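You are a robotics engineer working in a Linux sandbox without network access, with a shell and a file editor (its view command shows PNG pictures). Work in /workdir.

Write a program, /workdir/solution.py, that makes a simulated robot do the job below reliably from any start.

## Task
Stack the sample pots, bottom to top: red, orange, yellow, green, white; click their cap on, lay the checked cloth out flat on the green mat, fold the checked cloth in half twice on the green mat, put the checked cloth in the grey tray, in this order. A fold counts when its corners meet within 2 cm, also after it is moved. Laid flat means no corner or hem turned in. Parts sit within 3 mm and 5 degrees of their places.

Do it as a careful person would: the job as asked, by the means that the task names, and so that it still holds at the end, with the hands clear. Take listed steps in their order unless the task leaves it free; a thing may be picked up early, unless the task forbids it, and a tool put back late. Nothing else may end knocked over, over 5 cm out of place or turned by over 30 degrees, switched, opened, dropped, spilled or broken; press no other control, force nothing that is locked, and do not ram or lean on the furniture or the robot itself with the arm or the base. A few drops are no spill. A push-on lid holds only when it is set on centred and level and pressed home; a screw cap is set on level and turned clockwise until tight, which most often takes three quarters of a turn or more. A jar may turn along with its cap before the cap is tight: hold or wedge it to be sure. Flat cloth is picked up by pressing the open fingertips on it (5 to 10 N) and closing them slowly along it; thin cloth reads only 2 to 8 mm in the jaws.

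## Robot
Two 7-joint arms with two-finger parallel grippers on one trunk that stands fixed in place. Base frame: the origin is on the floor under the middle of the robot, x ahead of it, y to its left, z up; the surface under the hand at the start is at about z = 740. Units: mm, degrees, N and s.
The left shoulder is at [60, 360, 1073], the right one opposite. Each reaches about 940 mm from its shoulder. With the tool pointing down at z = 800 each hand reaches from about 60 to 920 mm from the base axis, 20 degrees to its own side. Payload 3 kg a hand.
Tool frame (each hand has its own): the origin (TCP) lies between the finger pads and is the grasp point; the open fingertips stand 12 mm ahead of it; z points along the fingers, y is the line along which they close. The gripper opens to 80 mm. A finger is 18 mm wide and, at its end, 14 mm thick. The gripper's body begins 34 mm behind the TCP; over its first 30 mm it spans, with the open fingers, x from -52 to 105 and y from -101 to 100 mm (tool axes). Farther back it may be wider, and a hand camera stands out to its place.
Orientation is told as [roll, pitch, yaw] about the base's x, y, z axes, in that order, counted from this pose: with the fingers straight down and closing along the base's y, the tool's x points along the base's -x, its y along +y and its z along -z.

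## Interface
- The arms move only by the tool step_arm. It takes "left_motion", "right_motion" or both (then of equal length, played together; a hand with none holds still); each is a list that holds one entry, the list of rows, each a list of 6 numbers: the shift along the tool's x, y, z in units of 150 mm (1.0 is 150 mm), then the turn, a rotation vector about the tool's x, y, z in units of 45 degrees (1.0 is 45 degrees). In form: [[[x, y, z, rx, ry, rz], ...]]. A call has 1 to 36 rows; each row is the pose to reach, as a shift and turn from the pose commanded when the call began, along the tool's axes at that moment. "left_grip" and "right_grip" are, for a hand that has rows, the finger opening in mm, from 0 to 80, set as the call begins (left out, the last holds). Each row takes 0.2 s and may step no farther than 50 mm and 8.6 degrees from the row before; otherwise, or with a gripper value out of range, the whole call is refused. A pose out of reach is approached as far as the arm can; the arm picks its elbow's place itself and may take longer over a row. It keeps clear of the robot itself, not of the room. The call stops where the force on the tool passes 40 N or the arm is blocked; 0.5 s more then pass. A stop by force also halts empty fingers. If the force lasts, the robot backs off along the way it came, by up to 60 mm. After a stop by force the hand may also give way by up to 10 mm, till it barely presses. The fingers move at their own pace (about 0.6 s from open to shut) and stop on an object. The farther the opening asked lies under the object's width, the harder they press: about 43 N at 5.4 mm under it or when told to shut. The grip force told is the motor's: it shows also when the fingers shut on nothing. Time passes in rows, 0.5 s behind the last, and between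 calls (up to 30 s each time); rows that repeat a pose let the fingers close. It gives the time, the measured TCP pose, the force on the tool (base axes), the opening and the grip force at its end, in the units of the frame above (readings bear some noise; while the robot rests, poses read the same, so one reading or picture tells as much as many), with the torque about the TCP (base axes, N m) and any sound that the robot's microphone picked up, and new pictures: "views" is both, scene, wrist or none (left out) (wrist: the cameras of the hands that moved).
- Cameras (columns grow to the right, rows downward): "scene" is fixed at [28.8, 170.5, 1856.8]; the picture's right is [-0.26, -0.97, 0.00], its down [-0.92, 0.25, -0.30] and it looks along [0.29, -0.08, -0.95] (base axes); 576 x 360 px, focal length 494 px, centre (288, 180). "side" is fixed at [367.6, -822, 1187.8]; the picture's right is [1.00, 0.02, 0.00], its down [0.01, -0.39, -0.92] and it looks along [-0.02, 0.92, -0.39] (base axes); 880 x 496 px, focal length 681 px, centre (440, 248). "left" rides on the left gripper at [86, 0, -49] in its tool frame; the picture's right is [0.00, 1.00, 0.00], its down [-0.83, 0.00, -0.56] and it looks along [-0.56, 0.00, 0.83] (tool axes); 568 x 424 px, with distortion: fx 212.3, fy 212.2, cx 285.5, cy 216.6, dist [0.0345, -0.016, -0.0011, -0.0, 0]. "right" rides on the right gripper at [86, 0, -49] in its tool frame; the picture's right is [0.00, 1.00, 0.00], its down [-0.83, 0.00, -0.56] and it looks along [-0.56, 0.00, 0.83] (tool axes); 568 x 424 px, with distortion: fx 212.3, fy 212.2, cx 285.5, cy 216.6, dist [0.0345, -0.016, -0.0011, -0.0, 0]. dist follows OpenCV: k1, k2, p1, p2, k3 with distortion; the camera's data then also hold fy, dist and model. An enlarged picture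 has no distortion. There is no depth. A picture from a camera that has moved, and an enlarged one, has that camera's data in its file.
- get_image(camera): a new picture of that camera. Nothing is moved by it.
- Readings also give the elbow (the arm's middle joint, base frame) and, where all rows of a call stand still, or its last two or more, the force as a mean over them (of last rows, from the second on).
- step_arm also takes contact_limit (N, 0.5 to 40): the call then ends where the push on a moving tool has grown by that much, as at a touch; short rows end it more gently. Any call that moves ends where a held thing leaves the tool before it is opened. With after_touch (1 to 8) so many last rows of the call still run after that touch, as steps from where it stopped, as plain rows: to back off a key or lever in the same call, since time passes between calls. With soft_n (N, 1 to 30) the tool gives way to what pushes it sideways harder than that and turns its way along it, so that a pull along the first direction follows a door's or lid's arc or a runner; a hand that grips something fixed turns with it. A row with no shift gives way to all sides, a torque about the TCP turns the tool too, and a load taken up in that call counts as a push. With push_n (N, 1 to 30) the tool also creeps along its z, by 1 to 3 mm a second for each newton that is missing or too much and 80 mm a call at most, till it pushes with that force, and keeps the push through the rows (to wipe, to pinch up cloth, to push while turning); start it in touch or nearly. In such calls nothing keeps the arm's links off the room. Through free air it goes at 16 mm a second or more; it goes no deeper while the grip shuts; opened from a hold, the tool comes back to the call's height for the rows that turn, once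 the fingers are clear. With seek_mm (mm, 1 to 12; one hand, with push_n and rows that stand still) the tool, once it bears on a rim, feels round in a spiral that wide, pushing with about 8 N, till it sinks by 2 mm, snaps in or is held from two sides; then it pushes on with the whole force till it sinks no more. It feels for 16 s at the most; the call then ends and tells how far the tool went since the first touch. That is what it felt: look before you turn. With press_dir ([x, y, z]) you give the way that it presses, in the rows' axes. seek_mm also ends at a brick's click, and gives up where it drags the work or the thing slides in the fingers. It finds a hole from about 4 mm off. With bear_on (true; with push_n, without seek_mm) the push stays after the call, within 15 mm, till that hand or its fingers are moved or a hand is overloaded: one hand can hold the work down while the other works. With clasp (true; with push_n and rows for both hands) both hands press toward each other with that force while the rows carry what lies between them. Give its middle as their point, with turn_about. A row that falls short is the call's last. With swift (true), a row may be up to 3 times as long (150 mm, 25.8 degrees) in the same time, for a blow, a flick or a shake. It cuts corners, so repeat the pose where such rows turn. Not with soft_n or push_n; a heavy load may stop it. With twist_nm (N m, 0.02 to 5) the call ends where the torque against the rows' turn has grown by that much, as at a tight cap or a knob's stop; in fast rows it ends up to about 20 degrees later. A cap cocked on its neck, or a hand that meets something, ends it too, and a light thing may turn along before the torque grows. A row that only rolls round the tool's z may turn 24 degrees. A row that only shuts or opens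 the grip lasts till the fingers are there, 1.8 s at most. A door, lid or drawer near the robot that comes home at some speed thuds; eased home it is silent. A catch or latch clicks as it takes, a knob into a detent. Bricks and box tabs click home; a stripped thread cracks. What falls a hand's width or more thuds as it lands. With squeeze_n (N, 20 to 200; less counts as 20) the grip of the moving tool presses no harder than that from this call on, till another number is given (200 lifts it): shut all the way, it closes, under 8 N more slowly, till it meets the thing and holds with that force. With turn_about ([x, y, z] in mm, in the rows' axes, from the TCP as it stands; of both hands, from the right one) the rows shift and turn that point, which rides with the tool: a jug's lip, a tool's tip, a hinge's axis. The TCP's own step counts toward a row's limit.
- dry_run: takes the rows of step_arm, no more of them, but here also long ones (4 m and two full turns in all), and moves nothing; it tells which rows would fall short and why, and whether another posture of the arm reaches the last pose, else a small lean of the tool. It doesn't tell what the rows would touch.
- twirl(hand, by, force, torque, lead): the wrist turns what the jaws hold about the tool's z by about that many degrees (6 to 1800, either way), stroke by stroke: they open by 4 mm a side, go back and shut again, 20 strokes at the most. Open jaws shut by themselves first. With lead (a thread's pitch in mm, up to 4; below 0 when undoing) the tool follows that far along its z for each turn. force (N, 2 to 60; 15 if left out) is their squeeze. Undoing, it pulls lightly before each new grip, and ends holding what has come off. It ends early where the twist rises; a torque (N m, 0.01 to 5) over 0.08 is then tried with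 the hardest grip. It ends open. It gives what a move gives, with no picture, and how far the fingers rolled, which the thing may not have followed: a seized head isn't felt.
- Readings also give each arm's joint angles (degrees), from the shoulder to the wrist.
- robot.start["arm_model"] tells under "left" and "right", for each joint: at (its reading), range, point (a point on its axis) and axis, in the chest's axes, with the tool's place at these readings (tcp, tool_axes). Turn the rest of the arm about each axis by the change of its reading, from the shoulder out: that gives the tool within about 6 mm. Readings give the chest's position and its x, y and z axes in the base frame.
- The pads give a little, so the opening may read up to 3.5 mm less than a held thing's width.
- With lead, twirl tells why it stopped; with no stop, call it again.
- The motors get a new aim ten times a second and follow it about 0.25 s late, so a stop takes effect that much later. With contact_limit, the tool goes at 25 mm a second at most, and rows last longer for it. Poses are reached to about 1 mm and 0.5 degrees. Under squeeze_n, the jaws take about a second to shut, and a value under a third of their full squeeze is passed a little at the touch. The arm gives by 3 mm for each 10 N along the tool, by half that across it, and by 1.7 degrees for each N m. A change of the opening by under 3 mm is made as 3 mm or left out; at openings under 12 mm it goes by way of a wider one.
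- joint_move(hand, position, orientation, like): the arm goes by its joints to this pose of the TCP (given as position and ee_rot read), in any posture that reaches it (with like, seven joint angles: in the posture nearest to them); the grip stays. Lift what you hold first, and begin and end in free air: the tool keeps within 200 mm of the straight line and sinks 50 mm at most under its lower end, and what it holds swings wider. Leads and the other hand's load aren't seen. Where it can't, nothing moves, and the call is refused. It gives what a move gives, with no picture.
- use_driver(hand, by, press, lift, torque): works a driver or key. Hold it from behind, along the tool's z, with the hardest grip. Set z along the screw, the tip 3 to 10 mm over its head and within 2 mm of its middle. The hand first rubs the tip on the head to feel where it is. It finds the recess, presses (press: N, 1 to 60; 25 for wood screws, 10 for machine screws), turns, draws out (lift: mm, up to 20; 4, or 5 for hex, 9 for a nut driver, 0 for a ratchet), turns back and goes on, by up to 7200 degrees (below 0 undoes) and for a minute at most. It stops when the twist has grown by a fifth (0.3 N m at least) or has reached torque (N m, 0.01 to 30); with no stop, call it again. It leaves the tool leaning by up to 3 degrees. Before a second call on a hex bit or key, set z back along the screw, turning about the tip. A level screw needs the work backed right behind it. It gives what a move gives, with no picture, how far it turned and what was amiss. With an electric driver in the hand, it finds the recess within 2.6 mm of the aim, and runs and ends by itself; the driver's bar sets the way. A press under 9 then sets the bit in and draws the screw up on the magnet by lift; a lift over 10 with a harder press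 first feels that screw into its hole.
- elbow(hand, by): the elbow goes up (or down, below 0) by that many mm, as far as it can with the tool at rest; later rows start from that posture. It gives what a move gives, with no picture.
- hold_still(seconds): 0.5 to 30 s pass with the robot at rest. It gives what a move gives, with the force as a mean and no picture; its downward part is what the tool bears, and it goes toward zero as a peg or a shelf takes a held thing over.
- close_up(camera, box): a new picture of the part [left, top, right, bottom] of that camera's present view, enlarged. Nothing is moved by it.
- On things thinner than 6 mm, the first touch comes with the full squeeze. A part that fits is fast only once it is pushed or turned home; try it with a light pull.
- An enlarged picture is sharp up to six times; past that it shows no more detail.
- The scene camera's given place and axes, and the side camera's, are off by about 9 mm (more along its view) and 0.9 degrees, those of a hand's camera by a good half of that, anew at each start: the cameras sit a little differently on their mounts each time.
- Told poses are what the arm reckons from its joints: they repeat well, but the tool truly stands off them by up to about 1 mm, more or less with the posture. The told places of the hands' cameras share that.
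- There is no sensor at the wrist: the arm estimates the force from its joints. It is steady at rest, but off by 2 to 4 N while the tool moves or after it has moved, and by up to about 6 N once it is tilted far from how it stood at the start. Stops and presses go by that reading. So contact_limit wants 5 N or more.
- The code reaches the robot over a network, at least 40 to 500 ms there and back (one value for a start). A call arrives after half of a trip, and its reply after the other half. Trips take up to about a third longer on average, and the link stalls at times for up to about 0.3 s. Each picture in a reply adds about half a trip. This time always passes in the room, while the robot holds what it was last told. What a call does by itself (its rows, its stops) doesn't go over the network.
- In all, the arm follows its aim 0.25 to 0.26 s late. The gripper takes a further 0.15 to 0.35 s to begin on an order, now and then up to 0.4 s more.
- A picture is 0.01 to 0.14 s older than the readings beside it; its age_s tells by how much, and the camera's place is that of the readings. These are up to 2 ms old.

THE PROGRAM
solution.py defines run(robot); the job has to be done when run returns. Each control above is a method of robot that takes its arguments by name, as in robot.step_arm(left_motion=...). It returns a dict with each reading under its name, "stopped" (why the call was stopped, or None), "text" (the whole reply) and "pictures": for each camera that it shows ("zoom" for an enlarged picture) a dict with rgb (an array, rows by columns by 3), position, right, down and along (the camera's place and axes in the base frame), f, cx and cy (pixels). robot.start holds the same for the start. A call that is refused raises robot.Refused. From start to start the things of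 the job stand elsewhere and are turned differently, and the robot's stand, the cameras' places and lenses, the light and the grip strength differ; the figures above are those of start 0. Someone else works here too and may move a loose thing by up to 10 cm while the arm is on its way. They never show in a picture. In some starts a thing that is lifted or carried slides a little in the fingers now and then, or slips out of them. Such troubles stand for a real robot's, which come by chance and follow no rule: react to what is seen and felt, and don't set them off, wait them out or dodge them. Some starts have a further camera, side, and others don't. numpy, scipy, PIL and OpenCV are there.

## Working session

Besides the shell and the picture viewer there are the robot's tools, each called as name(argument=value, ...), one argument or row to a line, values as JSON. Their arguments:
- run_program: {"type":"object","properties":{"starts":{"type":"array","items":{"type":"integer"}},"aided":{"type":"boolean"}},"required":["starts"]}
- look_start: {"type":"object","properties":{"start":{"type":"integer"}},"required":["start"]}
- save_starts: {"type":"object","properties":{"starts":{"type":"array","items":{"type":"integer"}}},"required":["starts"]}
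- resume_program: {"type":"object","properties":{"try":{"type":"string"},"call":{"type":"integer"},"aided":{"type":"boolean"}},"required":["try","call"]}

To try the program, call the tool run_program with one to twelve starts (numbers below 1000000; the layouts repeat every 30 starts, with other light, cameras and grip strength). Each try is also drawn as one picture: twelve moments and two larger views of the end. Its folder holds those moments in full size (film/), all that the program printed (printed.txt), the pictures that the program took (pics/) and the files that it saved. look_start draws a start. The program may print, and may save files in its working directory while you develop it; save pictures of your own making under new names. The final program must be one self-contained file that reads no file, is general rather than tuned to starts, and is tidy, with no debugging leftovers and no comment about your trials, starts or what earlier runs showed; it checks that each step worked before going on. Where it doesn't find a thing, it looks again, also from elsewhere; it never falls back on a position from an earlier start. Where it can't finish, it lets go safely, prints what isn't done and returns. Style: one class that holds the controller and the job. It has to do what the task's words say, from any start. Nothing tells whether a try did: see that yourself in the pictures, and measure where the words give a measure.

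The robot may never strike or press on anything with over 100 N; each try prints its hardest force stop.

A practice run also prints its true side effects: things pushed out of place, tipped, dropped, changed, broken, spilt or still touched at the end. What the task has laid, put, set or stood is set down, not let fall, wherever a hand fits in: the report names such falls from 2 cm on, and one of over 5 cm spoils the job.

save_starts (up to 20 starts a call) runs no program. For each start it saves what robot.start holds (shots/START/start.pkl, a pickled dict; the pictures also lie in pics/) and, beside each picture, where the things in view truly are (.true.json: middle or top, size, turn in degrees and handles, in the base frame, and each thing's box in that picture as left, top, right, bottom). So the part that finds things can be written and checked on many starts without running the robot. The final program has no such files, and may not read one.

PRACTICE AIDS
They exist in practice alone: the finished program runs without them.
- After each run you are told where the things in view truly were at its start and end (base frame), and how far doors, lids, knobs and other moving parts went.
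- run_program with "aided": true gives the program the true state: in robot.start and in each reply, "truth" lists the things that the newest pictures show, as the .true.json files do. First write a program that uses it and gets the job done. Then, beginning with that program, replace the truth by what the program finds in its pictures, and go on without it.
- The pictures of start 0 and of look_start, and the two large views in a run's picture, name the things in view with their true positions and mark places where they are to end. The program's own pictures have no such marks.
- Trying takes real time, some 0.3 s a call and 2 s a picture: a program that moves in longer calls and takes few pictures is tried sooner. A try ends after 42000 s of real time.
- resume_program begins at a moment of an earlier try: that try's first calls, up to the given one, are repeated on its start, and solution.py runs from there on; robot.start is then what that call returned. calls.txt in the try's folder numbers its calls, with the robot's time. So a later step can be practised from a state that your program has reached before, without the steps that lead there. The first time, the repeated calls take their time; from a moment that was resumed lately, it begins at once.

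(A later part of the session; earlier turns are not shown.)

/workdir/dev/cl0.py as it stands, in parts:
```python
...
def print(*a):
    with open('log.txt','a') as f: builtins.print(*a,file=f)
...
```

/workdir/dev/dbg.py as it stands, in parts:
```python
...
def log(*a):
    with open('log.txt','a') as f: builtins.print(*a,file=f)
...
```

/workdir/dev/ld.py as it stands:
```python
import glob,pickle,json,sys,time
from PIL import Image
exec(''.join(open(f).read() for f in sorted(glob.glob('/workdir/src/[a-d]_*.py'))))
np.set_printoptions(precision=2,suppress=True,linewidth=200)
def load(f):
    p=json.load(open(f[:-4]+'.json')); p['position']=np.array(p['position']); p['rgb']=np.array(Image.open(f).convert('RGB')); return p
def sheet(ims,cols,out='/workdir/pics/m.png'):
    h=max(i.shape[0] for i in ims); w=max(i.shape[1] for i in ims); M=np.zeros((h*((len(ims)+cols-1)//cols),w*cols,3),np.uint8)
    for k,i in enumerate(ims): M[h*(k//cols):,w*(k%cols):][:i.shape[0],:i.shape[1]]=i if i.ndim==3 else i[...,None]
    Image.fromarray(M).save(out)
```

run_program(
  starts=[90,91,92,93,94,95,96,97,98,99,100,101],
  aided=true,
)

```text
start 90: the program ran to its end; ended at 879 s after 396 calls; force stops 0; side effects: none; picture: runs/060_start90/film.png
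truly, at the start (base frame, mm): red sample pot middle [400.0, -55.0, 760.0], turned -60.0 degrees; orange sample pot middle [297.0, -209.0, 760.0], turned -106.0 degrees; yellow sample pot middle [384.0, -254.0, 760.0], turned -172.0 degrees; green sample pot middle [391.0, -165.0, 760.0], turned -12.0 degrees; white sample pot middle [306.0, -25.0, 760.0], turned -89.0 degrees; black pot cap middle [299.0, -120.0, 748.0], turned -164.0 degrees; checked cloth middle [445.0, 252.0, 763.0], its own corners [[419.0, 197.0, 741.0], [488.0, 141.0, 741.0], [401.0, 228.0, 800.0], [364.0, 399.0, 741.0]], 19% lying open; green mat top [498.0, 295.0, 740.0], turned -90.0 degrees; grey tray top [573.0, -145.0, 744.0], turned -90.0 degrees; grey tray middle [573.0, -145.0, 755.0], turned -90.0 degrees
truly, at the end (base frame, mm): red sample pot middle [753.0, -216.0, 760.0], turned -110.0 degrees; orange sample pot middle [754.0, -217.0, 794.0], turned -156.0 degrees; yellow sample pot middle [754.0, -217.0, 828.0], turned 138.0 degrees; green sample pot middle [753.0, -217.0, 862.0], turned -61.0 degrees; white sample pot middle [752.0, -216.0, 896.0], turned -123.0 degrees; black pot cap middle [752.0, -216.0, 919.0], turned 143.0 degrees; checked cloth middle [584.0, -159.0, 749.0], its own corners [[501.0, -52.0, 745.0], [513.0, -53.0, 754.0], [509.0, -56.0, 753.0], [511.0, -67.0, 758.0]], 26% lying open; green mat top [498.0, 295.0, 740.0], turned -90.0 degrees; grey tray top [573.0, -145.0, 744.0], turned -90.0 degrees; grey tray middle [573.0, -145.0, 755.0], turned -90.0 degrees; yellow t-shirt middle [391.0, 745.0, 770.0], its own corners (two of the hem, then the upper outer ends) [[314.0, 766.0, 742.0], [380.0, 716.0, 744.0], [379.0, 659.0, 741.0], [336.0, 834.0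, 741.0]], the middle of its top edge [490.0, 720.0, 749.0], 17% lying open

start 91: the program ran to its end; ended at 626 s after 345 calls; force stops 0; side effects: none; picture: runs/060_start91/film.png
truly, at the start (base frame, mm): red sample pot middle [408.0, -1.0, 760.0], turned -73.0 degrees; orange sample pot middle [286.0, -239.0, 760.0], turned -173.0 degrees; yellow sample pot middle [363.0, -256.0, 760.0], turned 93.0 degrees; green sample pot middle [403.0, -148.0, 760.0], turned -98.0 degrees; white sample pot middle [304.0, -26.0, 760.0], turned -91.0 degrees; black pot cap middle [321.0, -99.0, 748.0], turned -170.0 degrees; checked cloth middle [503.0, 198.0, 765.0], its own corners [[478.0, 144.0, 742.0], [548.0, 100.0, 743.0], [448.0, 193.0, 741.0], [447.0, 355.0, 741.0]], 17% lying open; green mat top [498.0, 295.0, 740.0], turned -90.0 degrees; grey tray top [573.0, -145.0, 744.0], turned -90.0 degrees; grey tray middle [573.0, -145.0, 755.0], turned -90.0 degrees
truly, at the end (base frame, mm): red sample pot middle [750.0, -218.0, 760.0], turned -123.0 degrees; orange sample pot middle [750.0, -218.0, 794.0], turned 137.0 degrees; yellow sample pot middle [749.0, -218.0, 828.0], turned 43.0 degrees; green sample pot middle [749.0, -219.0, 862.0], turned -148.0 degrees; white sample pot middle [748.0, -219.0, 896.0], turned -111.0 degrees; black pot cap middle [748.0, -219.0, 919.0], turned 140.0 degrees; checked cloth middle [571.0, -162.0, 748.0], its own corners [[491.0, -64.0, 759.0], [483.0, -83.0, 763.0], [478.0, -67.0, 748.0], [488.0, -68.0, 758.0]], 26% lying open; green mat top [498.0, 295.0, 740.0], turned -90.0 degrees; grey tray top [573.0, -145.0, 744.0], turned -90.0 degrees; grey tray middle [573.0, -145.0, 755.0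], turned -90.0 degrees; yellow t-shirt middle [391.0, 745.0, 770.0], its own corners (two of the hem, then the upper outer ends) [[314.0, 766.0, 742.0], [380.0, 716.0, 744.0], [379.0, 659.0, 741.0], [336.0, 834.0, 741.0]], the middle of its top edge [490.0, 720.0, 749.0], 17% lying open

start 92: the program ran to its end; ended at 1142 s after 598 calls; force stops 3, the hardest at 64 N; side effects: none; picture: runs/060_start92/film.png
truly, at the start (base frame, mm): red sample pot middle [412.0, -65.0, 760.0], turned -89.0 degrees; orange sample pot middle [296.0, -201.0, 760.0], turned 169.0 degrees; yellow sample pot middle [384.0, -217.0, 760.0], turned -98.0 degrees; green sample pot middle [394.0, -142.0, 760.0], turned -94.0 degrees; white sample pot middle [321.0, -20.0, 760.0], turned 100.0 degrees; black pot cap middle [318.0, -118.0, 748.0], turned -10.0 degrees; checked cloth middle [439.0, 298.0, 764.0], its own corners [[417.0, 273.0, 741.0], [472.0, 198.0, 742.0], [375.0, 268.0, 753.0], [394.0, 463.0, 742.0]], 16% lying open; green mat top [498.0, 295.0, 740.0], turned -90.0 degrees; grey tray top [573.0, -145.0, 744.0], turned -90.0 degrees; grey tray middle [573.0, -145.0, 755.0], turned -90.0 degrees; yellow t-shirt middle [392.0, 744.0, 770.0], its own corners (two of the hem, then the upper outer ends) [[314.0, 765.0, 742.0], [380.0, 716.0, 744.0], [379.0, 659.0, 741.0], [337.0, 834.0, 741.0]], the middle of its top edge [490.0, 720.0, 749.0], 17% lying open
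truly, at the end (base frame, mm): red sample pot middle [752.0, -216.0, 760.0], turned -168.0 degrees; orange sample pot middle [752.0, -217.0, 794.0], turned 135.0 degrees; yellow sample pot middle [753.0, -216.0, 828.0], turned -179.0 degrees; green sample pot middle [752.0, -215.0, 862.0], turned -144.0 degrees; white sample pot middle [752.0, -215.0, 896.0], turned 52.0 degrees; black pot cap middle [752.0, -215.0, 919.0], turned -60.0 degrees; checked cloth middle [509.0, 264.0, 742.0], its own corners [[330.0, 467.0, 741.0], [670.0, 458.0, 741.0], [687.0, 73.0, 752.0], [355.0, 63.0, 741.0]], 98% lying open; green mat top [498.0, 295.0, 740.0], turned -90.0 degrees; grey tray top [573.0, -145.0, 744.0], turned -90.0 degrees; grey tray middle [573.0, -145.0, 755.0], turned -90.0 degrees; yellow t-shirt middle [392.0, 744.0, 770.0], its own corners (two of the hem, then the upper outer ends) [[314.0, 765.0, 742.0], [380.0, 716.0, 744.0], [379.0, 659.0, 741.0], [337.0, 834.0, 741.0]], the middle of its top edge [490.0, 720.0, 749.0], 17% lying open
Stopped, because practice time is over. Not done: laying out and folding the cloth, and putting it in the tray.

start 93: the program ran to its end; ended at 1156 s after 621 calls; force stops 0; side effects: none; picture: runs/060_start93/film.png
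truly, at the start (base frame, mm): red sample pot middle [404.0, -155.0, 760.0], turned -146.0 degrees; orange sample pot middle [307.0, -307.0, 760.0], turned 158.0 degrees; yellow sample pot middle [388.0, -306.0, 760.0], turned -86.0 degrees; green sample pot middle [391.0, -233.0, 760.0], turned -90.0 degrees; white sample pot middle [314.0, -147.0, 760.0], turned 46.0 degrees; black pot cap middle [311.0, -230.0, 748.0], turned 179.0 degrees; checked cloth middle [459.0, 93.0, 766.0], its own corners [[442.0, 54.0, 741.0], [490.0, -5.0, 743.0], [411.0, 74.0, 766.0], [412.0, 249.0, 741.0]], 16% lying open; green mat top [498.0, 195.0, 740.0], turned -90.0 degrees; grey tray top [573.0, -245.0, 744.0], turned -90.0 degrees; grey tray middle [573.0, -245.0, 755.0], turned -90.0 degrees
truly, at the end (base frame, mm): red sample pot middle [756.0, -316.0, 760.0], turned 134.0 degrees; orange sample pot middle [755.0, -316.0, 794.0], turned 152.0 degrees; yellow sample pot middle [755.0, -316.0, 828.0], turned -92.0 degrees; green sample pot middle [754.0, -316.0, 862.0], turned -140.0 degrees; white sample pot middle [754.0, -316.0, 896.0], turned 25.0 degrees; black pot cap middle [754.0, -316.0, 919.0], turned 129.0 degrees; checked cloth middle [405.0, 239.0, 743.0], its own corners [[316.0, 35.0, 741.0], [321.0, 38.0, 754.0], [330.0, 445.0, 751.0], [325.0, 437.0, 743.0]], 50% lying open; green mat top [498.0, 195.0, 740.0], turned -90.0 degrees; grey tray top [573.0, -245.0, 744.0], turned -90.0 degrees; grey tray middle [573.0, -245.0, 755.0], turned -90.0 degrees; yellow t-shirt middle [392.0, 647.0, 770.0], its own corners (two of the hem, then the upper outer ends) [[314.0, 665.0, 742.0], [381.0, 617.0, 744.0], [379.0, 559.0, 741.0], [337.0, 734.0, 741.0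]], the middle of its top edge [491.0, 621.0, 749.0], 17% lying open
Stopped, because practice time is over. Not done: laying out and folding the cloth, and putting it in the tray.

start 94: the program ran to its end; ended at 1122 s after 573 calls; force stops 0; side effects: none; picture: runs/060_start94/film.png
truly, at the start (base frame, mm): red sample pot middle [393.0, -17.0, 760.0], turned -90.0 degrees; orange sample pot middle [301.0, -220.0, 760.0], turned -89.0 degrees; yellow sample pot middle [399.0, -243.0, 760.0], turned -93.0 degrees; green sample pot middle [400.0, -159.0, 760.0], turned -92.0 degrees; white sample pot middle [317.0, -58.0, 760.0], turned -88.0 degrees; black pot cap middle [308.0, -146.0, 748.0], turned -6.0 degrees; checked cloth middle [466.0, 302.0, 764.0], its own corners [[439.0, 266.0, 741.0], [498.0, 190.0, 741.0], [420.0, 298.0, 790.0], [443.0, 476.0, 741.0]], 18% lying open; grey tray top [573.0, -145.0, 744.0], turned -90.0 degrees; grey tray middle [573.0, -145.0, 755.0], turned -90.0 degrees
truly, at the end (base frame, mm): red sample pot middle [751.0, -214.0, 760.0], turned -140.0 degrees; orange sample pot middle [752.0, -214.0, 794.0], turned -94.0 degrees; yellow sample pot middle [752.0, -213.0, 828.0], turned -113.0 degrees; green sample pot middle [751.0, -213.0, 862.0], turned -143.0 degrees; white sample pot middle [750.0, -213.0, 896.0], turned -138.0 degrees; black pot cap middle [750.0, -213.0, 919.0], turned -58.0 degrees; checked cloth middle [522.0, 264.0, 741.0], its own corners [[692.0, 469.0, 750.0], [344.0, 467.0, 741.0], [349.0, 60.0, 741.0], [687.0, 77.0, 748.0]], 99% lying open; green mat top [498.0, 295.0, 740.0], turned -90.0 degrees; grey tray top [573.0, -145.0, 744.0], turned -90.0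 degrees; grey tray middle [573.0, -145.0, 755.0], turned -90.0 degrees; yellow t-shirt middle [392.0, 744.0, 770.0], its own corners (two of the hem, then the upper outer ends) [[314.0, 765.0, 742.0], [380.0, 716.0, 744.0], [379.0, 659.0, 741.0], [337.0, 834.0, 741.0]], the middle of its top edge [490.0, 720.0, 749.0], 17% lying open
Stopped, because practice time is over. Not done: laying out and folding the cloth, and putting it in the tray.

start 95: the program ran to its end; ended at 1140 s after 611 calls; force stops 0; side effects: none; picture: runs/060_start95/film.png
truly, at the start (base frame, mm): red sample pot middle [391.0, -14.0, 760.0], turned 168.0 degrees; orange sample pot middle [322.0, -239.0, 760.0], turned -19.0 degrees; yellow sample pot middle [408.0, -247.0, 760.0], turned -89.0 degrees; green sample pot middle [407.0, -95.0, 760.0], turned -73.0 degrees; white sample pot middle [297.0, -32.0, 760.0], turned 74.0 degrees; black pot cap middle [328.0, -135.0, 748.0], turned 13.0 degrees; checked cloth middle [473.0, 310.0, 764.0], its own corners [[437.0, 271.0, 741.0], [506.0, 219.0, 747.0], [414.0, 277.0, 744.0], [383.0, 428.0, 741.0]], 18% lying open; green mat top [498.0, 295.0, 740.0], turned -90.0 degrees; grey tray top [573.0, -145.0, 744.0], turned -90.0 degrees; grey tray middle [573.0, -145.0, 755.0], turned -90.0 degrees
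truly, at the end (base frame, mm): red sample pot middle [752.0, -217.0, 760.0], turned 147.0 degrees; orange sample pot middle [752.0, -216.0, 794.0], turned -70.0 degrees; yellow sample pot middle [752.0, -216.0, 828.0], turned -139.0 degrees; green sample pot middle [751.0, -216.0, 862.0], turned -129.0 degrees; white sample pot middle [750.0, -216.0, 896.0], turned 23.0 degrees; black pot cap middle [750.0, -216.0, 919.0], turned -45.0 degrees; checked cloth middle [408.0, 258.0, 743.0], its own corners [[335.0, 456.0, 743.0], [318.0, 456.0, 741.0], [328.0, 52.0, 743.0], [332.0, 53.0, 751.0]], 50% lying open; green mat top [498.0, 295.0, 740.0], turned -90.0 degrees; grey tray top [573.0, -145.0, 744.0], turned -90.0 degrees; grey tray middle [573.0, -145.0, 755.0], turned -90.0 degrees; yellow t-shirt middle [391.0, 745.0, 770.0], its own corners (two of the hem, then the upper outer ends) [[314.0, 766.0, 742.0], [380.0, 716.0, 744.0], [379.0, 659.0, 741.0], [336.0, 834.0, 741.0]], the middle of its top edge [490.0, 720.0, 749.0], 17% lying open
Stopped, because practice time is over. Not done: laying out and folding the cloth, and putting it in the tray.

start 96: the program ran to its end; ended at 1154 s after 575 calls; force stops 0; side effects: none; picture: runs/060_start96/film.png
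truly, at the start (base frame, mm): red sample pot middle [392.0, -43.0, 760.0], turned 30.0 degrees; orange sample pot middle [314.0, -246.0, 760.0], turned 132.0 degrees; yellow sample pot middle [403.0, -242.0, 760.0], turned -93.0 degrees; green sample pot middle [412.0, -148.0, 760.0], turned -87.0 degrees; white sample pot middle [304.0, -15.0, 760.0], turned -69.0 degrees; black pot cap middle [310.0, -146.0, 748.0], turned -174.0 degrees; checked cloth middle [447.0, 276.0, 764.0], its own corners [[430.0, 242.0, 741.0], [486.0, 166.0, 743.0], [386.0, 269.0, 741.0], [451.0, 455.0, 742.0]], 18% lying open; green mat top [498.0, 295.0, 740.0], turned -90.0 degrees; grey tray top [573.0, -145.0, 744.0], turned -90.0 degrees; grey tray middle [573.0, -145.0, 755.0], turned -90.0 degrees; yellow t-shirt middle [391.0, 745.0, 770.0], its own corners (two of the hem, then the upper outer ends) [[314.0, 766.0, 742.0], [380.0, 716.0, 744.0], [379.0, 659.0, 741.0], [336.0, 834.0, 741.0]], the middle of its top edge [490.0, 720.0, 749.0], 17% lying open
truly, at the end (base frame, mm): red sample pot middle [752.0, -216.0, 760.0], turned -20.0 degrees; orange sample pot middle [753.0, -216.0, 794.0], turned 82.0 degrees; yellow sample pot middle [753.0, -216.0, 828.0], turned -144.0 degrees; green sample pot middle [752.0, -216.0, 862.0], turned -140.0 degrees; white sample pot middle [751.0, -216.0, 896.0], turned -119.0 degrees; black pot cap middle [751.0, -216.0, 919.0], turned 136.0 degrees; checked cloth middle [514.0, 260.0, 742.0], its own corners [[339.0, 49.0, 744.0], [667.0, 79.0, 741.0], [688.0, 460.0, 752.0], [367.0, 445.0, 760.0]], 98% lying open; green mat top [498.0, 295.0, 740.0], turned -90.0 degrees; grey tray top [573.0, -145.0, 744.0], turned -90.0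 degrees; grey tray middle [573.0, -145.0, 755.0], turned -90.0 degrees; yellow t-shirt middle [391.0, 745.0, 770.0], its own corners (two of the hem, then the upper outer ends) [[314.0, 766.0, 742.0], [380.0, 716.0, 744.0], [379.0, 659.0, 741.0], [336.0, 834.0, 741.0]], the middle of its top edge [490.0, 720.0, 749.0], 17% lying open
Stopped, because practice time is over. Not done: laying out and folding the cloth, and putting it in the tray.

start 97: the program ran to its end; ended at 1147 s after 624 calls; force stops 0; side effects: none; picture: runs/060_start97/film.png
truly, at the start (base frame, mm): red sample pot middle [394.0, 50.0, 760.0], turned 6.0 degrees; orange sample pot middle [303.0, -157.0, 760.0], turned -87.0 degrees; yellow sample pot middle [383.0, -128.0, 760.0], turned -92.0 degrees; green sample pot middle [397.0, -49.0, 760.0], turned 36.0 degrees; white sample pot middle [307.0, 37.0, 760.0], turned -125.0 degrees; black pot cap middle [302.0, -61.0, 748.0], turned 5.0 degrees; checked cloth middle [445.0, 388.0, 763.0], its own corners [[411.0, 348.0, 741.0], [492.0, 271.0, 744.0], [400.0, 348.0, 741.0], [386.0, 559.0, 743.0]], 19% lying open; green mat top [498.0, 395.0, 740.0], turned -90.0 degrees; grey tray top [573.0, -45.0, 744.0], turned -90.0 degrees; grey tray middle [573.0, -45.0, 755.0], turned -90.0 degrees
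truly, at the end (base frame, mm): red sample pot middle [750.0, -116.0, 760.0], turned -43.0 degrees; orange sample pot middle [750.0, -117.0, 794.0], turned -137.0 degrees; yellow sample pot middle [750.0, -117.0, 828.0], turned 168.0 degrees; green sample pot middle [750.0, -117.0, 862.0], turned -14.0 degrees; white sample pot middle [749.0, -117.0, 896.0], turned -175.0 degrees; black pot cap middle [749.0, -117.0, 919.0], turned -45.0 degrees; checked cloth middle [481.0, 331.0, 750.0], its own corners [[523.0, 183.0, 741.0], [585.0, 213.0, 748.0], [553.0, 315.0, 741.0], [352.0, 506.0, 760.0]], 36% lying open; green mat top [498.0, 395.0, 740.0], turned -90.0 degrees; grey tray top [573.0, -45.0, 744.0], turned -90.0 degrees; grey tray middle [573.0, -45.0, 755.0], turned -90.0 degrees; yellow t-shirt middle [391.0, 845.0, 770.0], its own corners (two of the hem, then the upper outer ends) [[314.0, 866.0, 742.0], [380.0, 816.0, 744.0], [379.0, 759.0, 741.0], [336.0, 934.0, 741.0]], the middle of its top edge [490.0, 820.0, 749.0], 17% lying open
Stopped, because practice time is over. Not done: laying out and folding the cloth, and putting it in the tray.

start 98: the program ran to its end; ended at 1123 s after 547 calls; force stops 1, the hardest at 40 N; side effects: none; picture: runs/060_start98/film.png
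truly, at the start (base frame, mm): red sample pot middle [397.0, 17.0, 760.0], turned -23.0 degrees; orange sample pot middle [322.0, -185.0, 760.0], turned -80.0 degrees; yellow sample pot middle [404.0, -174.0, 760.0], turned 61.0 degrees; green sample pot middle [391.0, -77.0, 760.0], turned -114.0 degrees; white sample pot middle [302.0, 39.0, 760.0], turned -103.0 degrees; black pot cap middle [299.0, -55.0, 748.0], turned -153.0 degrees; checked cloth middle [486.0, 278.0, 764.0], its own corners [[459.0, 250.0, 741.0], [525.0, 181.0, 741.0], [432.0, 258.0, 772.0], [423.0, 429.0, 741.0]], 17% lying open; green mat top [498.0, 345.0, 740.0], turned -90.0 degrees; grey tray top [573.0, -95.0, 744.0], turned -90.0 degrees; grey tray middle [573.0, -95.0, 755.0], turned -90.0 degrees; yellow t-shirt middle [391.0, 795.0, 770.0], its own corners (two of the hem, then the upper outer ends) [[314.0, 816.0, 742.0], [380.0, 766.0, 744.0], [379.0, 709.0, 741.0], [336.0, 884.0, 741.0]], the middle of its top edge [490.0, 770.0, 749.0], 17% lying open
truly, at the end (base frame, mm): red sample pot middle [752.0, -167.0, 760.0], turned -73.0 degrees; orange sample pot middle [751.0, -167.0, 794.0], turned -131.0 degrees; yellow sample pot middle [751.0, -168.0, 828.0], turned 10.0 degrees; green sample pot middle [751.0, -167.0, 862.0], turned -164.0 degrees; white sample pot middle [751.0, -167.0, 896.0], turned -146.0 degrees; black pot cap middle [751.0, -167.0, 919.0], turned 157.0 degrees; checked cloth middle [558.0, -101.0, 748.0], its own corners [[465.0, -1.0, 758.0], [466.0, -6.0, 754.0], [475.0, -20.0, 756.0], [474.0, -9.0, 753.0]], 27% lying open; green mat top [498.0, 345.0, 740.0], turned -90.0 degrees; grey tray top [573.0, -95.0, 744.0], turned -90.0 degrees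; grey tray middle [573.0, -95.0, 755.0], turned -90.0 degrees; yellow t-shirt middle [391.0, 795.0, 770.0], its own corners (two of the hem, then the upper outer ends) [[314.0, 816.0, 742.0], [380.0, 766.0, 744.0], [379.0, 709.0, 741.0], [336.0, 884.0, 741.0]], the middle of its top edge [490.0, 770.0, 749.0], 17% lying open

start 99: the program ran to its end; ended at 1151 s after 679 calls; force stops 0; side effects: none; picture: runs/060_start99/film.png
truly, at the start (base frame, mm): red sample pot middle [386.0, 20.0, 760.0], turned -73.0 degrees; orange sample pot middle [315.0, -199.0, 760.0], turned 72.0 degrees; yellow sample pot middle [406.0, -162.0, 760.0], turned -93.0 degrees; green sample pot middle [413.0, -77.0, 760.0], turned -88.0 degrees; white sample pot middle [262.0, 60.0, 760.0], turned 131.0 degrees; black pot cap middle [288.0, -67.0, 748.0], turned -142.0 degrees; checked cloth middle [490.0, 308.0, 764.0], its own corners [[453.0, 265.0, 741.0], [519.0, 190.0, 741.0], [453.0, 317.0, 784.0], [506.0, 480.0, 741.0]], 19% lying open; grey tray top [573.0, -95.0, 744.0], turned -90.0 degrees; grey tray middle [573.0, -95.0, 755.0], turned -90.0 degrees; yellow t-shirt middle [391.0, 795.0, 770.0], its own corners (two of the hem, then the upper outer ends) [[314.0, 816.0, 742.0], [380.0, 766.0, 744.0], [379.0, 709.0, 741.0], [336.0, 884.0, 741.0]], the middle of its top edge [490.0, 770.0, 749.0], 17% lying open
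truly, at the end (base frame, mm): red sample pot middle [754.0, -163.0, 760.0], turned -123.0 degrees; orange sample pot middle [754.0, -162.0, 794.0], turned -28.0 degrees; yellow sample pot middle [754.0, -162.0, 828.0], turned -158.0 degrees; green sample pot middle [754.0, -162.0, 862.0], turned -138.0 degrees; white sample pot middle [753.0, -162.0, 896.0], turned 81.0 degrees; black pot cap middle [753.0, -162.0, 919.0], turned 168.0 degrees; checked cloth middle [476.0, 294.0, 741.0], its own corners [[655.0, 90.0, 741.0], [307.0, 93.0, 748.0], [297.0, 493.0, 745.0], [611.0, 462.0, 741.0]], 99% lying open; green mat top [498.0, 345.0, 740.0], turned -90.0 degrees; grey tray top [573.0, -95.0, 744.0], turned -90.0 degrees; grey tray middle [573.0, -95.0, 755.0], turned -90.0 degrees; yellow t-shirt middle [391.0, 795.0, 770.0], its own corners (two of the hem, then the upper outer ends) [[314.0, 816.0, 742.0], [380.0, 766.0, 744.0], [379.0, 709.0, 741.0], [336.0, 884.0, 741.0]], the middle of its top edge [490.0, 770.0, 749.0], 17% lying open
Stopped, because practice time is over. Not done: laying out and folding the cloth, and putting it in the tray.

start 100: the program ran to its end; ended at 1113 s after 610 calls; force stops 0; side effects: none; picture: runs/060_start100/film.png
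truly, at the start (base frame, mm): red sample pot middle [381.0, -111.0, 760.0], turned 122.0 degrees; orange sample pot middle [314.0, -329.0, 760.0], turned 170.0 degrees; yellow sample pot middle [397.0, -328.0, 760.0], turned -89.0 degrees; green sample pot middle [403.0, -243.0, 760.0], turned 41.0 degrees; white sample pot middle [288.0, -123.0, 760.0], turned 13.0 degrees; black pot cap middle [271.0, -242.0, 748.0], turned -64.0 degrees; checked cloth middle [443.0, 205.0, 763.0], its own corners [[420.0, 169.0, 741.0], [469.0, 107.0, 746.0], [404.0, 223.0, 764.0], [417.0, 388.0, 743.0]], 19% lying open; green mat top [498.0, 195.0, 740.0], turned -90.0 degrees; grey tray top [573.0, -245.0, 744.0], turned -90.0 degrees; grey tray middle [573.0, -245.0, 755.0], turned -90.0 degrees
truly, at the end (base frame, mm): red sample pot middle [755.0, -318.0, 760.0], turned 72.0 degrees; orange sample pot middle [755.0, -318.0, 794.0], turned 122.0 degrees; yellow sample pot middle [755.0, -318.0, 828.0], turned -108.0 degrees; green sample pot middle [754.0, -317.0, 862.0], turned -10.0 degrees; white sample pot middle [754.0, -317.0, 896.0], turned -38.0 degrees; black pot cap middle [754.0, -317.0, 919.0], turned -114.0 degrees; checked cloth middle [469.0, 251.0, 741.0], its own corners [[303.0, 37.0, 747.0], [634.0, 71.0, 741.0], [635.0, 465.0, 743.0], [308.0, 429.0, 752.0]], 99% lying open; green mat top [498.0, 195.0, 740.0], turned -90.0 degrees; grey tray top [573.0, -245.0, 744.0], turned -90.0 degrees; grey tray middle [573.0, -245.0, 755.0], turned -90.0 degrees; yellow t-shirt middle [392.0, 644.0, 770.0], its own corners (two of the hem, then the upper outer ends) [[314.0, 665.0, 742.0], [380.0, 616.0, 744.0], [379.0, 559.0, 741.0], [337.0, 734.0, 741.0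]], the middle of its top edge [490.0, 620.0, 749.0], 17% lying open
Stopped, because practice time is over. Not done: laying out and folding the cloth, and putting it in the tray.

start 101: the program ran to its end; ended at 1138 s after 561 calls; force stops 0; side effects: none; picture: runs/060_start101/film.png
truly, at the start (base frame, mm): red sample pot middle [389.0, 85.0, 760.0], turned 9.0 degrees; orange sample pot middle [332.0, -127.0, 760.0], turned 19.0 degrees; yellow sample pot middle [414.0, -115.0, 760.0], turned 77.0 degrees; green sample pot middle [395.0, -20.0, 760.0], turned -93.0 degrees; white sample pot middle [312.0, 87.0, 760.0], turned -88.0 degrees; black pot cap middle [297.0, 5.0, 748.0], turned 179.0 degrees; checked cloth middle [515.0, 342.0, 766.0], its own corners [[478.0, 311.0, 741.0], [527.0, 231.0, 744.0], [480.0, 369.0, 741.0], [505.0, 519.0, 741.0]], 18% lying open; green mat top [498.0, 395.0, 740.0], turned -90.0 degrees; grey tray top [573.0, -45.0, 744.0], turned -90.0 degrees; grey tray middle [573.0, -45.0, 755.0], turned -90.0 degrees; yellow t-shirt middle [392.0, 844.0, 770.0], its own corners (two of the hem, then the upper outer ends) [[314.0, 865.0, 742.0], [381.0, 816.0, 744.0], [380.0, 759.0, 741.0], [337.0, 934.0, 741.0]], the middle of its top edge [490.0, 820.0, 749.0], 17% lying open
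truly, at the end (base frame, mm): red sample pot middle [754.0, -118.0, 760.0], turned -40.0 degrees; orange sample pot middle [754.0, -118.0, 794.0], turned -31.0 degrees; yellow sample pot middle [754.0, -118.0, 828.0], turned 27.0 degrees; green sample pot middle [754.0, -118.0, 862.0], turned -144.0 degrees; white sample pot middle [753.0, -118.0, 896.0], turned -153.0 degrees; black pot cap middle [753.0, -118.0, 919.0], turned 128.0 degrees; checked cloth middle [505.0, 308.0, 750.0], its own corners [[543.0, 256.0, 755.0], [540.0, 280.0, 757.0], [595.0, 312.0, 741.0], [309.0, 412.0, 750.0]], 36% lying open; green mat top [498.0, 395.0, 740.0], turned -90.0 degrees; grey tray top [573.0, -45.0, 744.0], turned -90.0 degrees; grey tray middle [573.0, -45.0, 755.0], turned -90.0 degrees; yellow t-shirt middle [392.0, 844.0, 770.0], its own corners (two of the hem, then the upper outer ends) [[314.0, 865.0, 742.0], [381.0, 816.0, 744.0], [380.0, 759.0, 741.0], [337.0, 934.0, 741.0]], the middle of its top edge [490.0, 820.0, 749.0], 17% lying open
Stopped, because practice time is over. Not done: laying out and folding the cloth, and putting it in the tray.
```

```bash
cd /workdir; python3 dev/ev.py runs/060_start9? runs/060_start10?
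```

```text
060_start90 F2 #96carry_part:LEFT #96! stopped in row 7 (right hand): the held th |#138 (19) fl cast#144 (21) (27) (38) sp415 (35) fl sp378 (76) lay#230 sp369 (98) s s s (100) FOLD1#271 (52 m7,17) dr (50 m8,18) s s (50 m7,17) FOLD2#317 (26 m14) dr (26 m14) s (26 m14) PUT#359 (26 m22) #389DONE 868.8
060_start91 F2 |#127 (17) fl cast#133 (43) sp480 (48) fl sp376 (78) lay#195 sp368 (100) FOLD1#222 (51 m7,22) dr (50 m8,22) s s (50 m6,18) FOLD2#268 (26 m25) dr (26 m25) s (26 m21) PUT#309 (26 m22) #339DONE 619.4
060_start92 F2 |#129 (16) fl cast#135 (24) (37) sp413 (59) fl sp390 (86) lay#204 sp369 (98) s (98) FOLD1#238 (50 m12,14) dr (50 m11,15) s s (50 m6,12) FOLD2#284 (24 m49) fl cast#317 (18 m57) (19 m65) (18 m58) (17 m62) #355press:F44 #355! stopped in row 4 (left hand): the force on (17) fl cast#369 (35) (39) sp390 (37) fl sp460 (51) fl sp430 (33) fl sp418 (20) fl cast#486 #497gather:F54 #498gather:F64 (59) (41) (59) (51) sp480 (54) fl sp377 (76) lay#568 sp368 #594GIVEUP practice time is over
060_start93 F2 |#128 (16) fl cast#134 (41) (46) #172! the cloth slipped out of a hand (27) fl cast#187 (45) sp483 (48) fl sp315 (83) fl sp480 (45) fl sp380 (55) fl cast#301 (56) (45) (38) sp476 (61) fl sp345 (74) fl sp474 (34) fl #416stretch:LEFT sp327 #417! the cloth slipped out of a hand (21) fl cast#431 (19) (26) (36) #461! there is no room for a finger beside the t (24) fl cast#477 (30) (37) sp480 (54) fl sp380 (81) lay#548 sp369 (97) s s (97) FOLD1#588 #617GIVEUP practice time is over
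060_start94 F2 |#127 (18) fl cast#133 (42) sp484 (54) fl sp380 (87) lay#195 sp369 (100) FOLD1#221 (51 m13,19) dr (50 m14,20) s s (50 m14,17) FOLD2#267 (24 m53) fl cast#301 (14) (20 m69) #326hover:MEET #326! the right hand does not reach the cloth (17) fl cast#340 (35) sp434 (63) lay#381 sp369 (99) FOLD1#408 (48 m4,25) fl cast#440 (35) (39) sp398 (44) fl sp478 (53) fl sp420 (72) dr (75) lay#543 sp368 #569GIVEUP practice time is over
060_start95 F2 #113carry_part:LEFT #113! stopped in row 3 (right hand): the held th |#138 (18) fl cast#144 (31) (37) sp404 (38) fl sp465 (52) fl sp406 (33) fl sp444 (24) fl cast#258 (46) sp483 (54) fl sp394 (63) fl sp479 (49) fl sp316 (71) fl cast#365 (46) (36) (38) (37) sp481 (48) fl sp327 (66) fl sp480 (35) fl sp326 (55) fl cast#490 (42) sp482 (50) fl sp392 (85) lay#553 sp370 (98) FOLD1#580 #607GIVEUP practice time is over
060_start96 F2 #73! the green part is not where it was #84take_part:LEFT #84! stopped in row 4 (right hand): the held th |#143 (18) fl cast#149 (43) sp482 (56) fl sp321 (90) fl sp372 (79) dr (83) lay#243 sp369 (99) s s s (99) s s (99) FOLD1#296 (51 m9,18) dr (51 m10,19) fl cast#337 (36 m20,22) sp436 (41 m23,42) fl sp395 (38) fl sp473 (56) fl sp430 (38) fl cast#443 (39) (40) (31) (32) sp482 (52) fl sp312 (95) fl sp358 (84) lay#545 sp367 #571GIVEUP practice time is over
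060_start97 F2 #61carry_part:LEFT #61! stopped in row 7 (right hand): the held th |#137 (19) fl cast#143 (39) (56) sp482 (56) fl sp325 (62) fl sp479 (51) fl sp368 (84) dr (84) dr (85) dr (85) fl cast#288 (39) (51) sp481 (45) fl sp373 (80) dr (82) dr (82) lay#378 sp368 (98) s s s (98) s s (98) flip#435 sp368 (75) fl cast#466 (36) (33) sp420 (34) fl sp373 (44) fl sp464 (36) fl sp396 (31) fl cast#579 (50) sp483 #615GIVEUP practice time is over
060_start98 F2 #94take_part:LEFT #94! stopped in row 4 (right hand): the held th #127click_cap:F40 |#136 (17) fl cast#142 #159! the cloth slipped out of a hand (42) fl cast#169 (40) #191! the cloth slipped out of a hand (16) fl cast#201 (27) (26) (36) #242carry:LEFT #242! stopped in row 3 (right hand): the held th (21) fl cast#256 (26) #291! the cloth slipped out of a hand (17) fl cast#305 (35) sp481 (47) fl sp399 (97) lay#375 sp369 (98) FOLD1#419 (49 m10,22) dr (49 m10,23) s s (49 m8,12) FOLD2#467 (26 m13) dr (25 m12) s (25 m11) PUT#511 (27 m21) #541DONE 1115.2
060_start99 F2 #60! the orange part did not settle in its seat |#155 (19) fl cast#161 (41) sp482 (51) fl sp373 (81) dr (89) dr (89) lay#247 sp369 (100) s (100) s (100) flip#292 sp367 (99) s (100) s (100) flip#337 sp368 (98) s s (100) flip#380 sp363 (99) lay#412 sp369 (99) lay#443 sp369 (99) lay#474 sp369 (96) fl cast#506 (45) sp481 (56) fl sp396 (82) lay#570 sp368 (95) lay#601 sp368 (98) s s (99) s (99) flip#650 sp369 #675GIVEUP practice time is over
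060_start100 F2 #42! the orange part is not in the jaws #70take_part:LEFT #70! stopped in row 4 (right hand): the held th |#149 (19) fl cast#155 (47) sp481 (42) fl sp306 (85) fl sp366 (75) lay#237 sp369 (100) FOLD1#264 (51 m2,20) dr (51 m2,21) s s (51 m1,18) FOLD2#311 (30) fl cast#340 (33) sp461 (69) fl sp314 (86) fl sp382 (71) lay#423 sp349 (97) s (97) s (98) flip#468 sp369 (99) s s (99) s s s (99) flip#525 sp368 (99) s s (99) s s (99) flip#579 sp367 #606GIVEUP practice time is over
060_start101 F2 |#126 (18) fl cast#132 (43) (62) sp482 (55) fl sp320 (66) fl sp480 (45) fl sp301 (32) fl cast#244 (43) sp481 (51) fl sp314 (59) fl sp479 (44) fl sp344 (63) fl cast#351 (40) (49) (51) (48) sp482 (54) fl sp303 (53) fl sp482 (51) fl sp370 (76) dr (77) dr (76) dr (76) fl cast#510 (40) (45) sp429 #552GIVEUP practice time is over
```

```bash
cd /workdir && cat > dev/fd.py <<'EOF'
import sys,re,numpy as np
# corner offsets relative to the lowest layer, after folds
for d in sys.argv[1:]:
    act=''; order=None; n=''
    print(d[5:])
    prev=None
    for l in open(d+'/log.txt'):
        if l.startswith('#'): n=l.split()[0]
        if l.startswith('DO '):
            act=l.split()[1]
            if act=='F2': print('  ',l.strip())
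            if act=='fold_lengthwise':
                c=prev; m=c.mean(0); k={(int(np.sign(p[0]-m[0])),int(np.sign(p[1]-m[1]))):i for i,p in enumerate(c)}
                order=[k[-1,1],k[1,1],k[1,-1],k[-1,-1]]
                print('   flat',n,c[order].tolist(),pm)
            if act in('fling_by_corners','lay','flip'): order=None
        if l.startswith(('cloth','intray')):
            m=re.search(r'(\[\[.*\]\])',l)
            if not m: continue
            prev=np.array(eval(m.group(1))); pm=' '.join(l.split('[[')[0].split()[1:])
            if order:
                c=prev[order]
                if np.linalg.norm(c[0]-c[3])>200: print('  ',n,act[:8],'L2-L1',c[1]-c[0],'L3-L4',c[2]-c[3],pm)
                else: print('  ',n,act[:8],'L1',c[0],*(c[1:]-c[0]),pm)
EOF
python3 dev/fd.py runs/060_start9[0-68] runs/060_start100
```

```text
060_start90
   DO F2 (44, 4, 0.55)
   flat #271 [[335, 476, 741], [680, 465, 741], [686, 71, 741], [336, 66, 746]] 1.026 [413 421 358 357] 0.996 [9, 7, 7]
   #298 fold_len L2-L1 [ 9  0 15] L3-L4 [-3  7  2] 0.522 [430 415 180 180] 0.992 [6, 4, 4]
   #306 drag L2-L1 [10  1 15] L3-L4 [-3  7  3] 0.521 [430 409 182 181] 0.988 [7, 6, 3]
   #317 smooth L2-L1 [10  0 14] L3-L4 [-3  7  2] 0.521 [430 409 182 181] 0.987 [7, 6, 4]
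   #344 fold_acr L1 [476 498 741] [7 4 9] [0 1 8] [ 4 -6 12] 0.267 [213 213 179 185] 0.994 [5, 4, 3]
   #352 drag L1 [314 225 741] [7 3 9] [-1  1  8] [ 3 -7 12] 0.27 [212 211 180 187] 1.002 [4, 3, 2]
   #359 smooth L1 [313 225 741] [8 4 8] [0 1 7] [ 4 -7 12] 0.27 [212 212 180 187] 1.001 [4, 3, 2]
   #389 put_in_t L1 [501 -52 745] [12 -1  9] [ 8 -4  8] [ 10 -15  13] 0.353 [252 261 227 197] 0.936 [16, 14, 14]
   #389 put_in_t L1 [501 -52 745] [12 -1  9] [ 8 -4  8] [ 10 -15  13] 0.191 [211 214 181 178] 0.721 [16, 11, 10]
060_start91
   DO F2 (44, 4, 0.55)
   flat #222 [[333, 474, 747], [684, 469, 741], [680, 63, 744], [332, 64, 741]] 1.029 [416 419 358 356] 0.998 [8, 8, 3]
   #249 fold_len L2-L1 [12 -6 18] L3-L4 [ 4 -1  6] 0.523 [427 418 178 181] 0.994 [6, 4, 4]
   #257 drag L2-L1 [12 -5 18] L3-L4 [4 0 7] 0.52 [428 409 181 182] 0.988 [7, 6, 5]
   #268 smooth L2-L1 [ 9 -1 16] L3-L4 [3 0 6] 0.521 [428 409 182 182] 0.988 [8, 6, 5]
   #294 fold_acr L1 [474 501 741] [ 6  2 11] [ 5  8 16] [  4 -14  21] 0.267 [208 222 179 184] 0.985 [8, 7, 5]
   #302 drag L1 [317 224 741] [ 6  1 11] [ 5  7 16] [  3 -15  21] 0.272 [210 218 182 187] 0.997 [5, 3, 3]
   #309 smooth L1 [317 224 741] [ 5  2 10] [ 5  8 14] [  0 -12  18] 0.273 [210 219 182 187] 0.995 [6, 3, 2]
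   #339 put_in_t L1 [478 -67 748] [10 -1 10] [13  3 11] [  5 -16  15] 0.406 [266 245 236 241] 0.962 [23, 17, 11]
   #339 put_in_t L1 [478 -67 748] [10 -1 10] [13  3 11] [  5 -16  15] 0.214 [213 215 181 183] 0.792 [10, 8, 7]
060_start92
   DO F2 (56, 4, 0.7)
   flat #238 [[345, 480, 758], [685, 474, 741], [677, 75, 747], [324, 74, 741]] 1.026 [414 421 356 357] 0.996 [7, 7, 6]
   #265 fold_len L2-L1 [-10  -4   6] L3-L4 [13 -3  5] 0.52 [430 425 180 180] 0.974 [10, 6, 6]
   #273 drag L2-L1 [-9 -5  6] L3-L4 [14 -2  5] 0.524 [431 416 187 184] 0.964 [10, 9, 8]
   #284 smooth L2-L1 [-10  -5   6] L3-L4 [3 2 5] 0.528 [430 420 183 183] 0.983 [8, 5, 4]
   #312 fold_acr L1 [500 529 741] [-10  -2   4] [-13   7  34] [-20 -35   8] 0.255 [189 220 193 182] 0.959 [11, 10, 10]
060_start93
   DO F2 (44, 4, 0.55)
   flat #588 [[334, 440, 747], [685, 439, 749], [673, 45, 741], [335, 32, 743]] 1.021 [417 416 353 358] 0.999 [10, 6, 5]
060_start94
   DO F2 (56, 4, 0.7)
   flat #221 [[336, 471, 747], [678, 464, 741], [685, 66, 745], [340, 68, 755]] 1.03 [416 419 358 357] 0.997 [11, 6, 4]
   #248 fold_len L2-L1 [15 -2 13] L3-L4 [-13   5   1] 0.526 [427 423 180 180] 0.992 [11, 5, 4]
   #256 drag L2-L1 [16 -3 12] L3-L4 [-13   6   0] 0.525 [428 416 179 187] 0.981 [10, 8, 6]
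   #267 smooth L2-L1 [10  3 14] L3-L4 [-13   6   1] 0.525 [428 416 178 187] 0.983 [8, 6, 6]
   #296 fold_acr L1 [478 512 744] [ 5  4 12] [  9 -39   7] [ 18 -48   9] 0.246 [194 205 182 182] 0.979 [12, 7, 6]
   flat #408 [[349, 468, 741], [692, 474, 745], [684, 76, 757], [345, 57, 741]] 1.019 [416 418 355 357] 0.993 [10, 8, 6]
   #435 fold_len L2-L1 [ -1 -24   7] L3-L4 [2 4 2] 0.501 [429 412 164 184] 0.99 [8, 5, 4]
060_start95
   DO F2 (34, 5, 0.55)
   flat #580 [[328, 455, 741], [676, 470, 749], [685, 70, 741], [336, 51, 745]] 1.019 [414 418 351 360] 0.996 [9, 8, 6]
060_start96
   DO F2 (34, 5, 0.55)
   flat #296 [[345, 477, 741], [693, 475, 741], [684, 67, 752], [342, 73, 746]] 1.023 [416 418 356 356] 0.997 [10, 8, 6]
   #324 fold_len L2-L1 [12 -6 13] L3-L4 [9 2 2] 0.522 [424 414 179 185] 0.987 [9, 5, 5]
   #332 drag L2-L1 [13 -5 14] L3-L4 [10  2  2] 0.526 [426 405 184 192] 0.973 [15, 10, 9]
060_start98
   DO F2 (44, 4, 0.55)
   flat #419 [[361, 505, 751], [690, 501, 741], [673, 100, 741], [328, 109, 751]] 1.012 [417 414 349 359] 0.994 [10, 10, 9]
   #448 fold_len L2-L1 [20  2 11] L3-L4 [2 5 9] 0.509 [426 420 172 183] 0.981 [8, 7, 7]
   #456 drag L2-L1 [20  3 11] L3-L4 [2 4 9] 0.507 [427 411 180 179] 0.972 [14, 9, 8]
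   #467 smooth L2-L1 [0 8 9] L3-L4 [1 3 8] 0.51 [427 411 180 179] 0.978 [12, 7, 6]
   #496 fold_acr L1 [482 546 745] [-3  7  4] [-1  1  5] [ 0 -5  8] 0.266 [213 212 180 181] 0.997 [3, 3, 2]
   #504 drag L1 [314 275 745] [-3  7  4] [-1  1  5] [-1 -5  8] 0.266 [210 213 178 185] 0.997 [4, 4, 2]
   #511 smooth L1 [314 276 745] [-3  6  3] [-2  1  4] [-2 -5  6] 0.266 [210 213 179 185] 0.995 [4, 4, 2]
   #541 put_in_t L1 [466  -6 754] [-1  5  4] [ 8 -3 -1] [  9 -14   2] 0.361 [259 254 218 229] 0.909 [23, 19, 17]
   #541 put_in_t L1 [466  -6 754] [-1  5  4] [ 8 -3 -1] [  9 -14   2] 0.205 [210 215 192 182] 0.744 [13, 10, 9]
060_start100
   DO F2 (34, 5, 0.55)
   flat #264 [[331, 444, 741], [685, 443, 741], [686, 37, 752], [347, 40, 751]] 1.024 [416 417 357 356] 0.999 [10, 7, 2]
   #292 fold_len L2-L1 [10 -7 17] L3-L4 [-1  0  2] 0.516 [424 415 178 179] 0.997 [4, 3, 3]
   #300 drag L2-L1 [11 -8 17] L3-L4 [-1  0  2] 0.513 [425 407 178 181] 0.991 [7, 5, 3]
   #311 smooth L2-L1 [ 8 -6 16] L3-L4 [-1  1  1] 0.514 [424 408 178 180] 0.994 [6, 5, 3]
   #335 fold_acr L2-L1 [ 9 -6 16] L3-L4 [ 36 141   2] 0.305 [207 293 172 228] 0.879 [37, 18, 11]
```

```bash
cd /workdir && cat dev/lg.sh dev/cz.py; sh dev/lg.sh runs/060_start91 232 268
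```

```text
# usage: lg.sh dir from to
awk -v a=$2 -v b=$3 '/^#/{n=substr($1,2)+0} n>=a&&n<=b' $1/log.txt | sed -E 's/([0-9])\.[0-9]? *([] ])/\1\2/1; s/([0-9]\.[0-9]{2})[0-9]+/\1/g; s/ +/ /g; s/<[a-z_]+//; s/ j3=[-0-9]+//g' | python3 -c "
import sys,re
for l in sys.stdin: print(re.sub(r'\[[^\[\]]*\]',lambda m:re.sub(r'\.\d*','',m.group(0)),l.rstrip())[:190])"
exec(open('/workdir/dev/ld.py').read())
# usage: cz.py cell cols run_start:n ...  tight top views of the cloth at the first look from call n on
cell=float(sys.argv[1]); cols=int(sys.argv[2]); ims=[]
for a in sys.argv[3:]:
    d,*ns=a.split(':')
    for lo in ns:
      for f in sorted(glob.glob('runs/'+d.replace('_','_start')+'/*see_cloth.pkl'),key=lambda f:int(f.split('/')[-1].split('_')[0])):
        n=int(f.split('/')[-1].split('_')[0])
        if lo!='all' and n<int(lo): continue
        p,T,mat,pose=pickle.load(open(f,'rb'))
        if 'dist' in p and np.any(p['dist']): continue
        c=find_cloth(p,mat); lo_,hi_=c.min(0),c.max(0)
        g=level_grid(at((lo_+hi_)/2,744),(hi_-lo_)[:2]/2+8,cell); im=colours_at(p,g)[0].copy()
        for c in T.get('checked cloth',{}).get('own_corners',[]):
            c=np.array(c); q=p['position']+(c-p['position'])*(744-p['position'][2])/(c[2]-p['position'][2])
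            cv2.circle(im,(int((q[1]-g[0,0,1])/cell),int((q[0]-g[0,0,0])/cell)),2,(0,255,255),-1)
        cv2.putText(im,f"{d[4:]}#{n}",(2,im.shape[0]-3),0,.45,(255,255,0)); ims.append(im)
        if lo!='all': break
sheet(ims,cols)
#232 414 gather l[679 453 754] [ 1 15 129] F6.0 o33.2 g0 r[670 73 752] [ 1 -0 44] F8.0 o32.7 g0
#233 415 gather l[676 451 755] [ 1 15 130 ] F6.7 o25.9 g1 r[669 75 752] [ 1 -0 44] F8.7 o27.6 g0
#234 417 gather l[674 450 754] [ 1 15 130] F4.9 o22.6 g0 r[667 76 753] [ 1 -0 43] F8.1 o22.6 g0
#235 418 gather l[673 448 755] [ 1 15 130] F5.8 o17.9 g0 r[666 78 753 ] [ 1 -0 44] F9.5 o18.3 g0
#236 420 gather l[671 446 755] [ 1 15 129] F8.1 o13.1 g0 r[664 80 753 ] [ 1 -0 44 ] F9.0 o13.3 g0
#237 422 gather l[668 444 755] [ 1 15 130 ] F7.8 o2.3 g26 r[661 82 753] [ 1 -0 43] F11.0 o1.9 g26
#238 426 carry l[393 451 808] [ 0 15 44] F-0.8 o2.3 g26 r[392 83 806] [ 0 0 134] F1.3 o1.8 g26
edge left 1.5
edge right 2.0
#241 428 carry l[345 451 759 ] [ 0 15 44] F1.0 o2.3 g26 r[344 84 756] [ 0 0 134] F2.0 o1.8 g26
#242 430 unroll l[344 451 758] [ 0 15 44] F0.9 o15.3 g0 r[344 84 756] [ 0 0 134] F1.7 o14.8 g0
#243 433 unroll l[321 475 758] [ 0 15 44] F-1.0 o15.3 g0 r[321 61 756] [ 0 0 134] F-0.3 o14.8 g0
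#244 433 unroll l[321 475 770] [ 0 15 44] F-0.6 o15.3 g0 r[321 60 767] [ 0 0 134] F1.0 o14.8 g0
#245 435 let_go l[321 475 770] [ 0 15 44] F0.0 o40.3 g0 r[321 60 767] [ 0 0 134] F1.0 o39.8 g0
#246 436 let_go l[321 475 879] [ 0 14 44] F-1.7 o40.3 g0 r[321 61 878] [ 0 0 134] F-2.0 o39.8 g0
#247 440 park r[ 473 -187 1050] [ 0 -0 0] F-0.2 o39.8 g0
#248 444 untwist r[ 473 -186 1050] [ 0 -0 -0] F1.6 o39.8 g0
#249 448 overview l[ 556 293 1129] [-0 23 0] F-0.9 o40.3 g0
cloth 0.52 [427 418 178 181] 0.99 [6, 4, 4] [[321, 67, 747], [317, 68, 741], [327, 474, 741], [339, 468, 759]] 0.51 top759 d[7, 22, 401, 401, 406, 407]
DO drag
#252 452 hover l[438 275 850] [-0 8 -1] F-0.5 o70.3 g0
#253 454 press l[438 276 766] [-0 8 -1] F0.4 o70.3 g0
#254 456 press l[438 276 755] [-0 7 -1] F-0.2 o70.3 g0 stopped in row 10 (left hand):
#255 457 press l[437 275 755] [ 0 7 -1] F1.7 o70.3 g0
#256 461 drag l[597 298 755] [0 8 0 ] F4.8 o70.2 g0
#257 464 overview l[ 556 291 1129] [ 0 24 0] F-2.4 o70.3 g0
cloth 0.52 [428 409 181 182] 0.98 [7, 6, 5] [[480, 91, 748], [476, 91, 741], [476, 489, 741], [488, 484, 759]] 0 top759 d[8, 22, 393, 393, 398, 398]
DO smooth
#260 469 hover l[517 127 849] [ 0 0 -45] F0.4 o0.0 g20
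#261 470 smooth l[516 127 766] [ 0 0 -45] F0.4 o0.0 g21
#262 473 smooth l[485 97 755] [ 0 0 -45 ] F-1.2 o0.0 g21
#263 475 smooth l[485 97 849] [ 0 0 -45 ] F0.2 o0.0 g21
DO smooth
#264 478 hover l[518 452 849] [-0 0 45 ] F-0.9 o0.0 g21
#265 479 smooth l[518 452 768 ] [ 0 0 44] F-0.3 o0.0 g21
#266 483 smooth l[486 483 756] [ 0 0 44] F0.7 o0.0 g20
#267 484 smooth l[486 482 850] [ 0 0 44] F-0.6 o0.0 g20
#268 486 overview l[ 556 291 1130 ] [ 0 24 0] F-2.1 o0.0 g20
cloth 0.52 [428 409 182 182] 0.98 [8, 6, 5] [[479, 91, 747], [476, 91, 741], [476, 489, 741], [485, 488, 757]] 0 top757 d[6, 18, 397, 397, 398, 398]
DO fold_across
```

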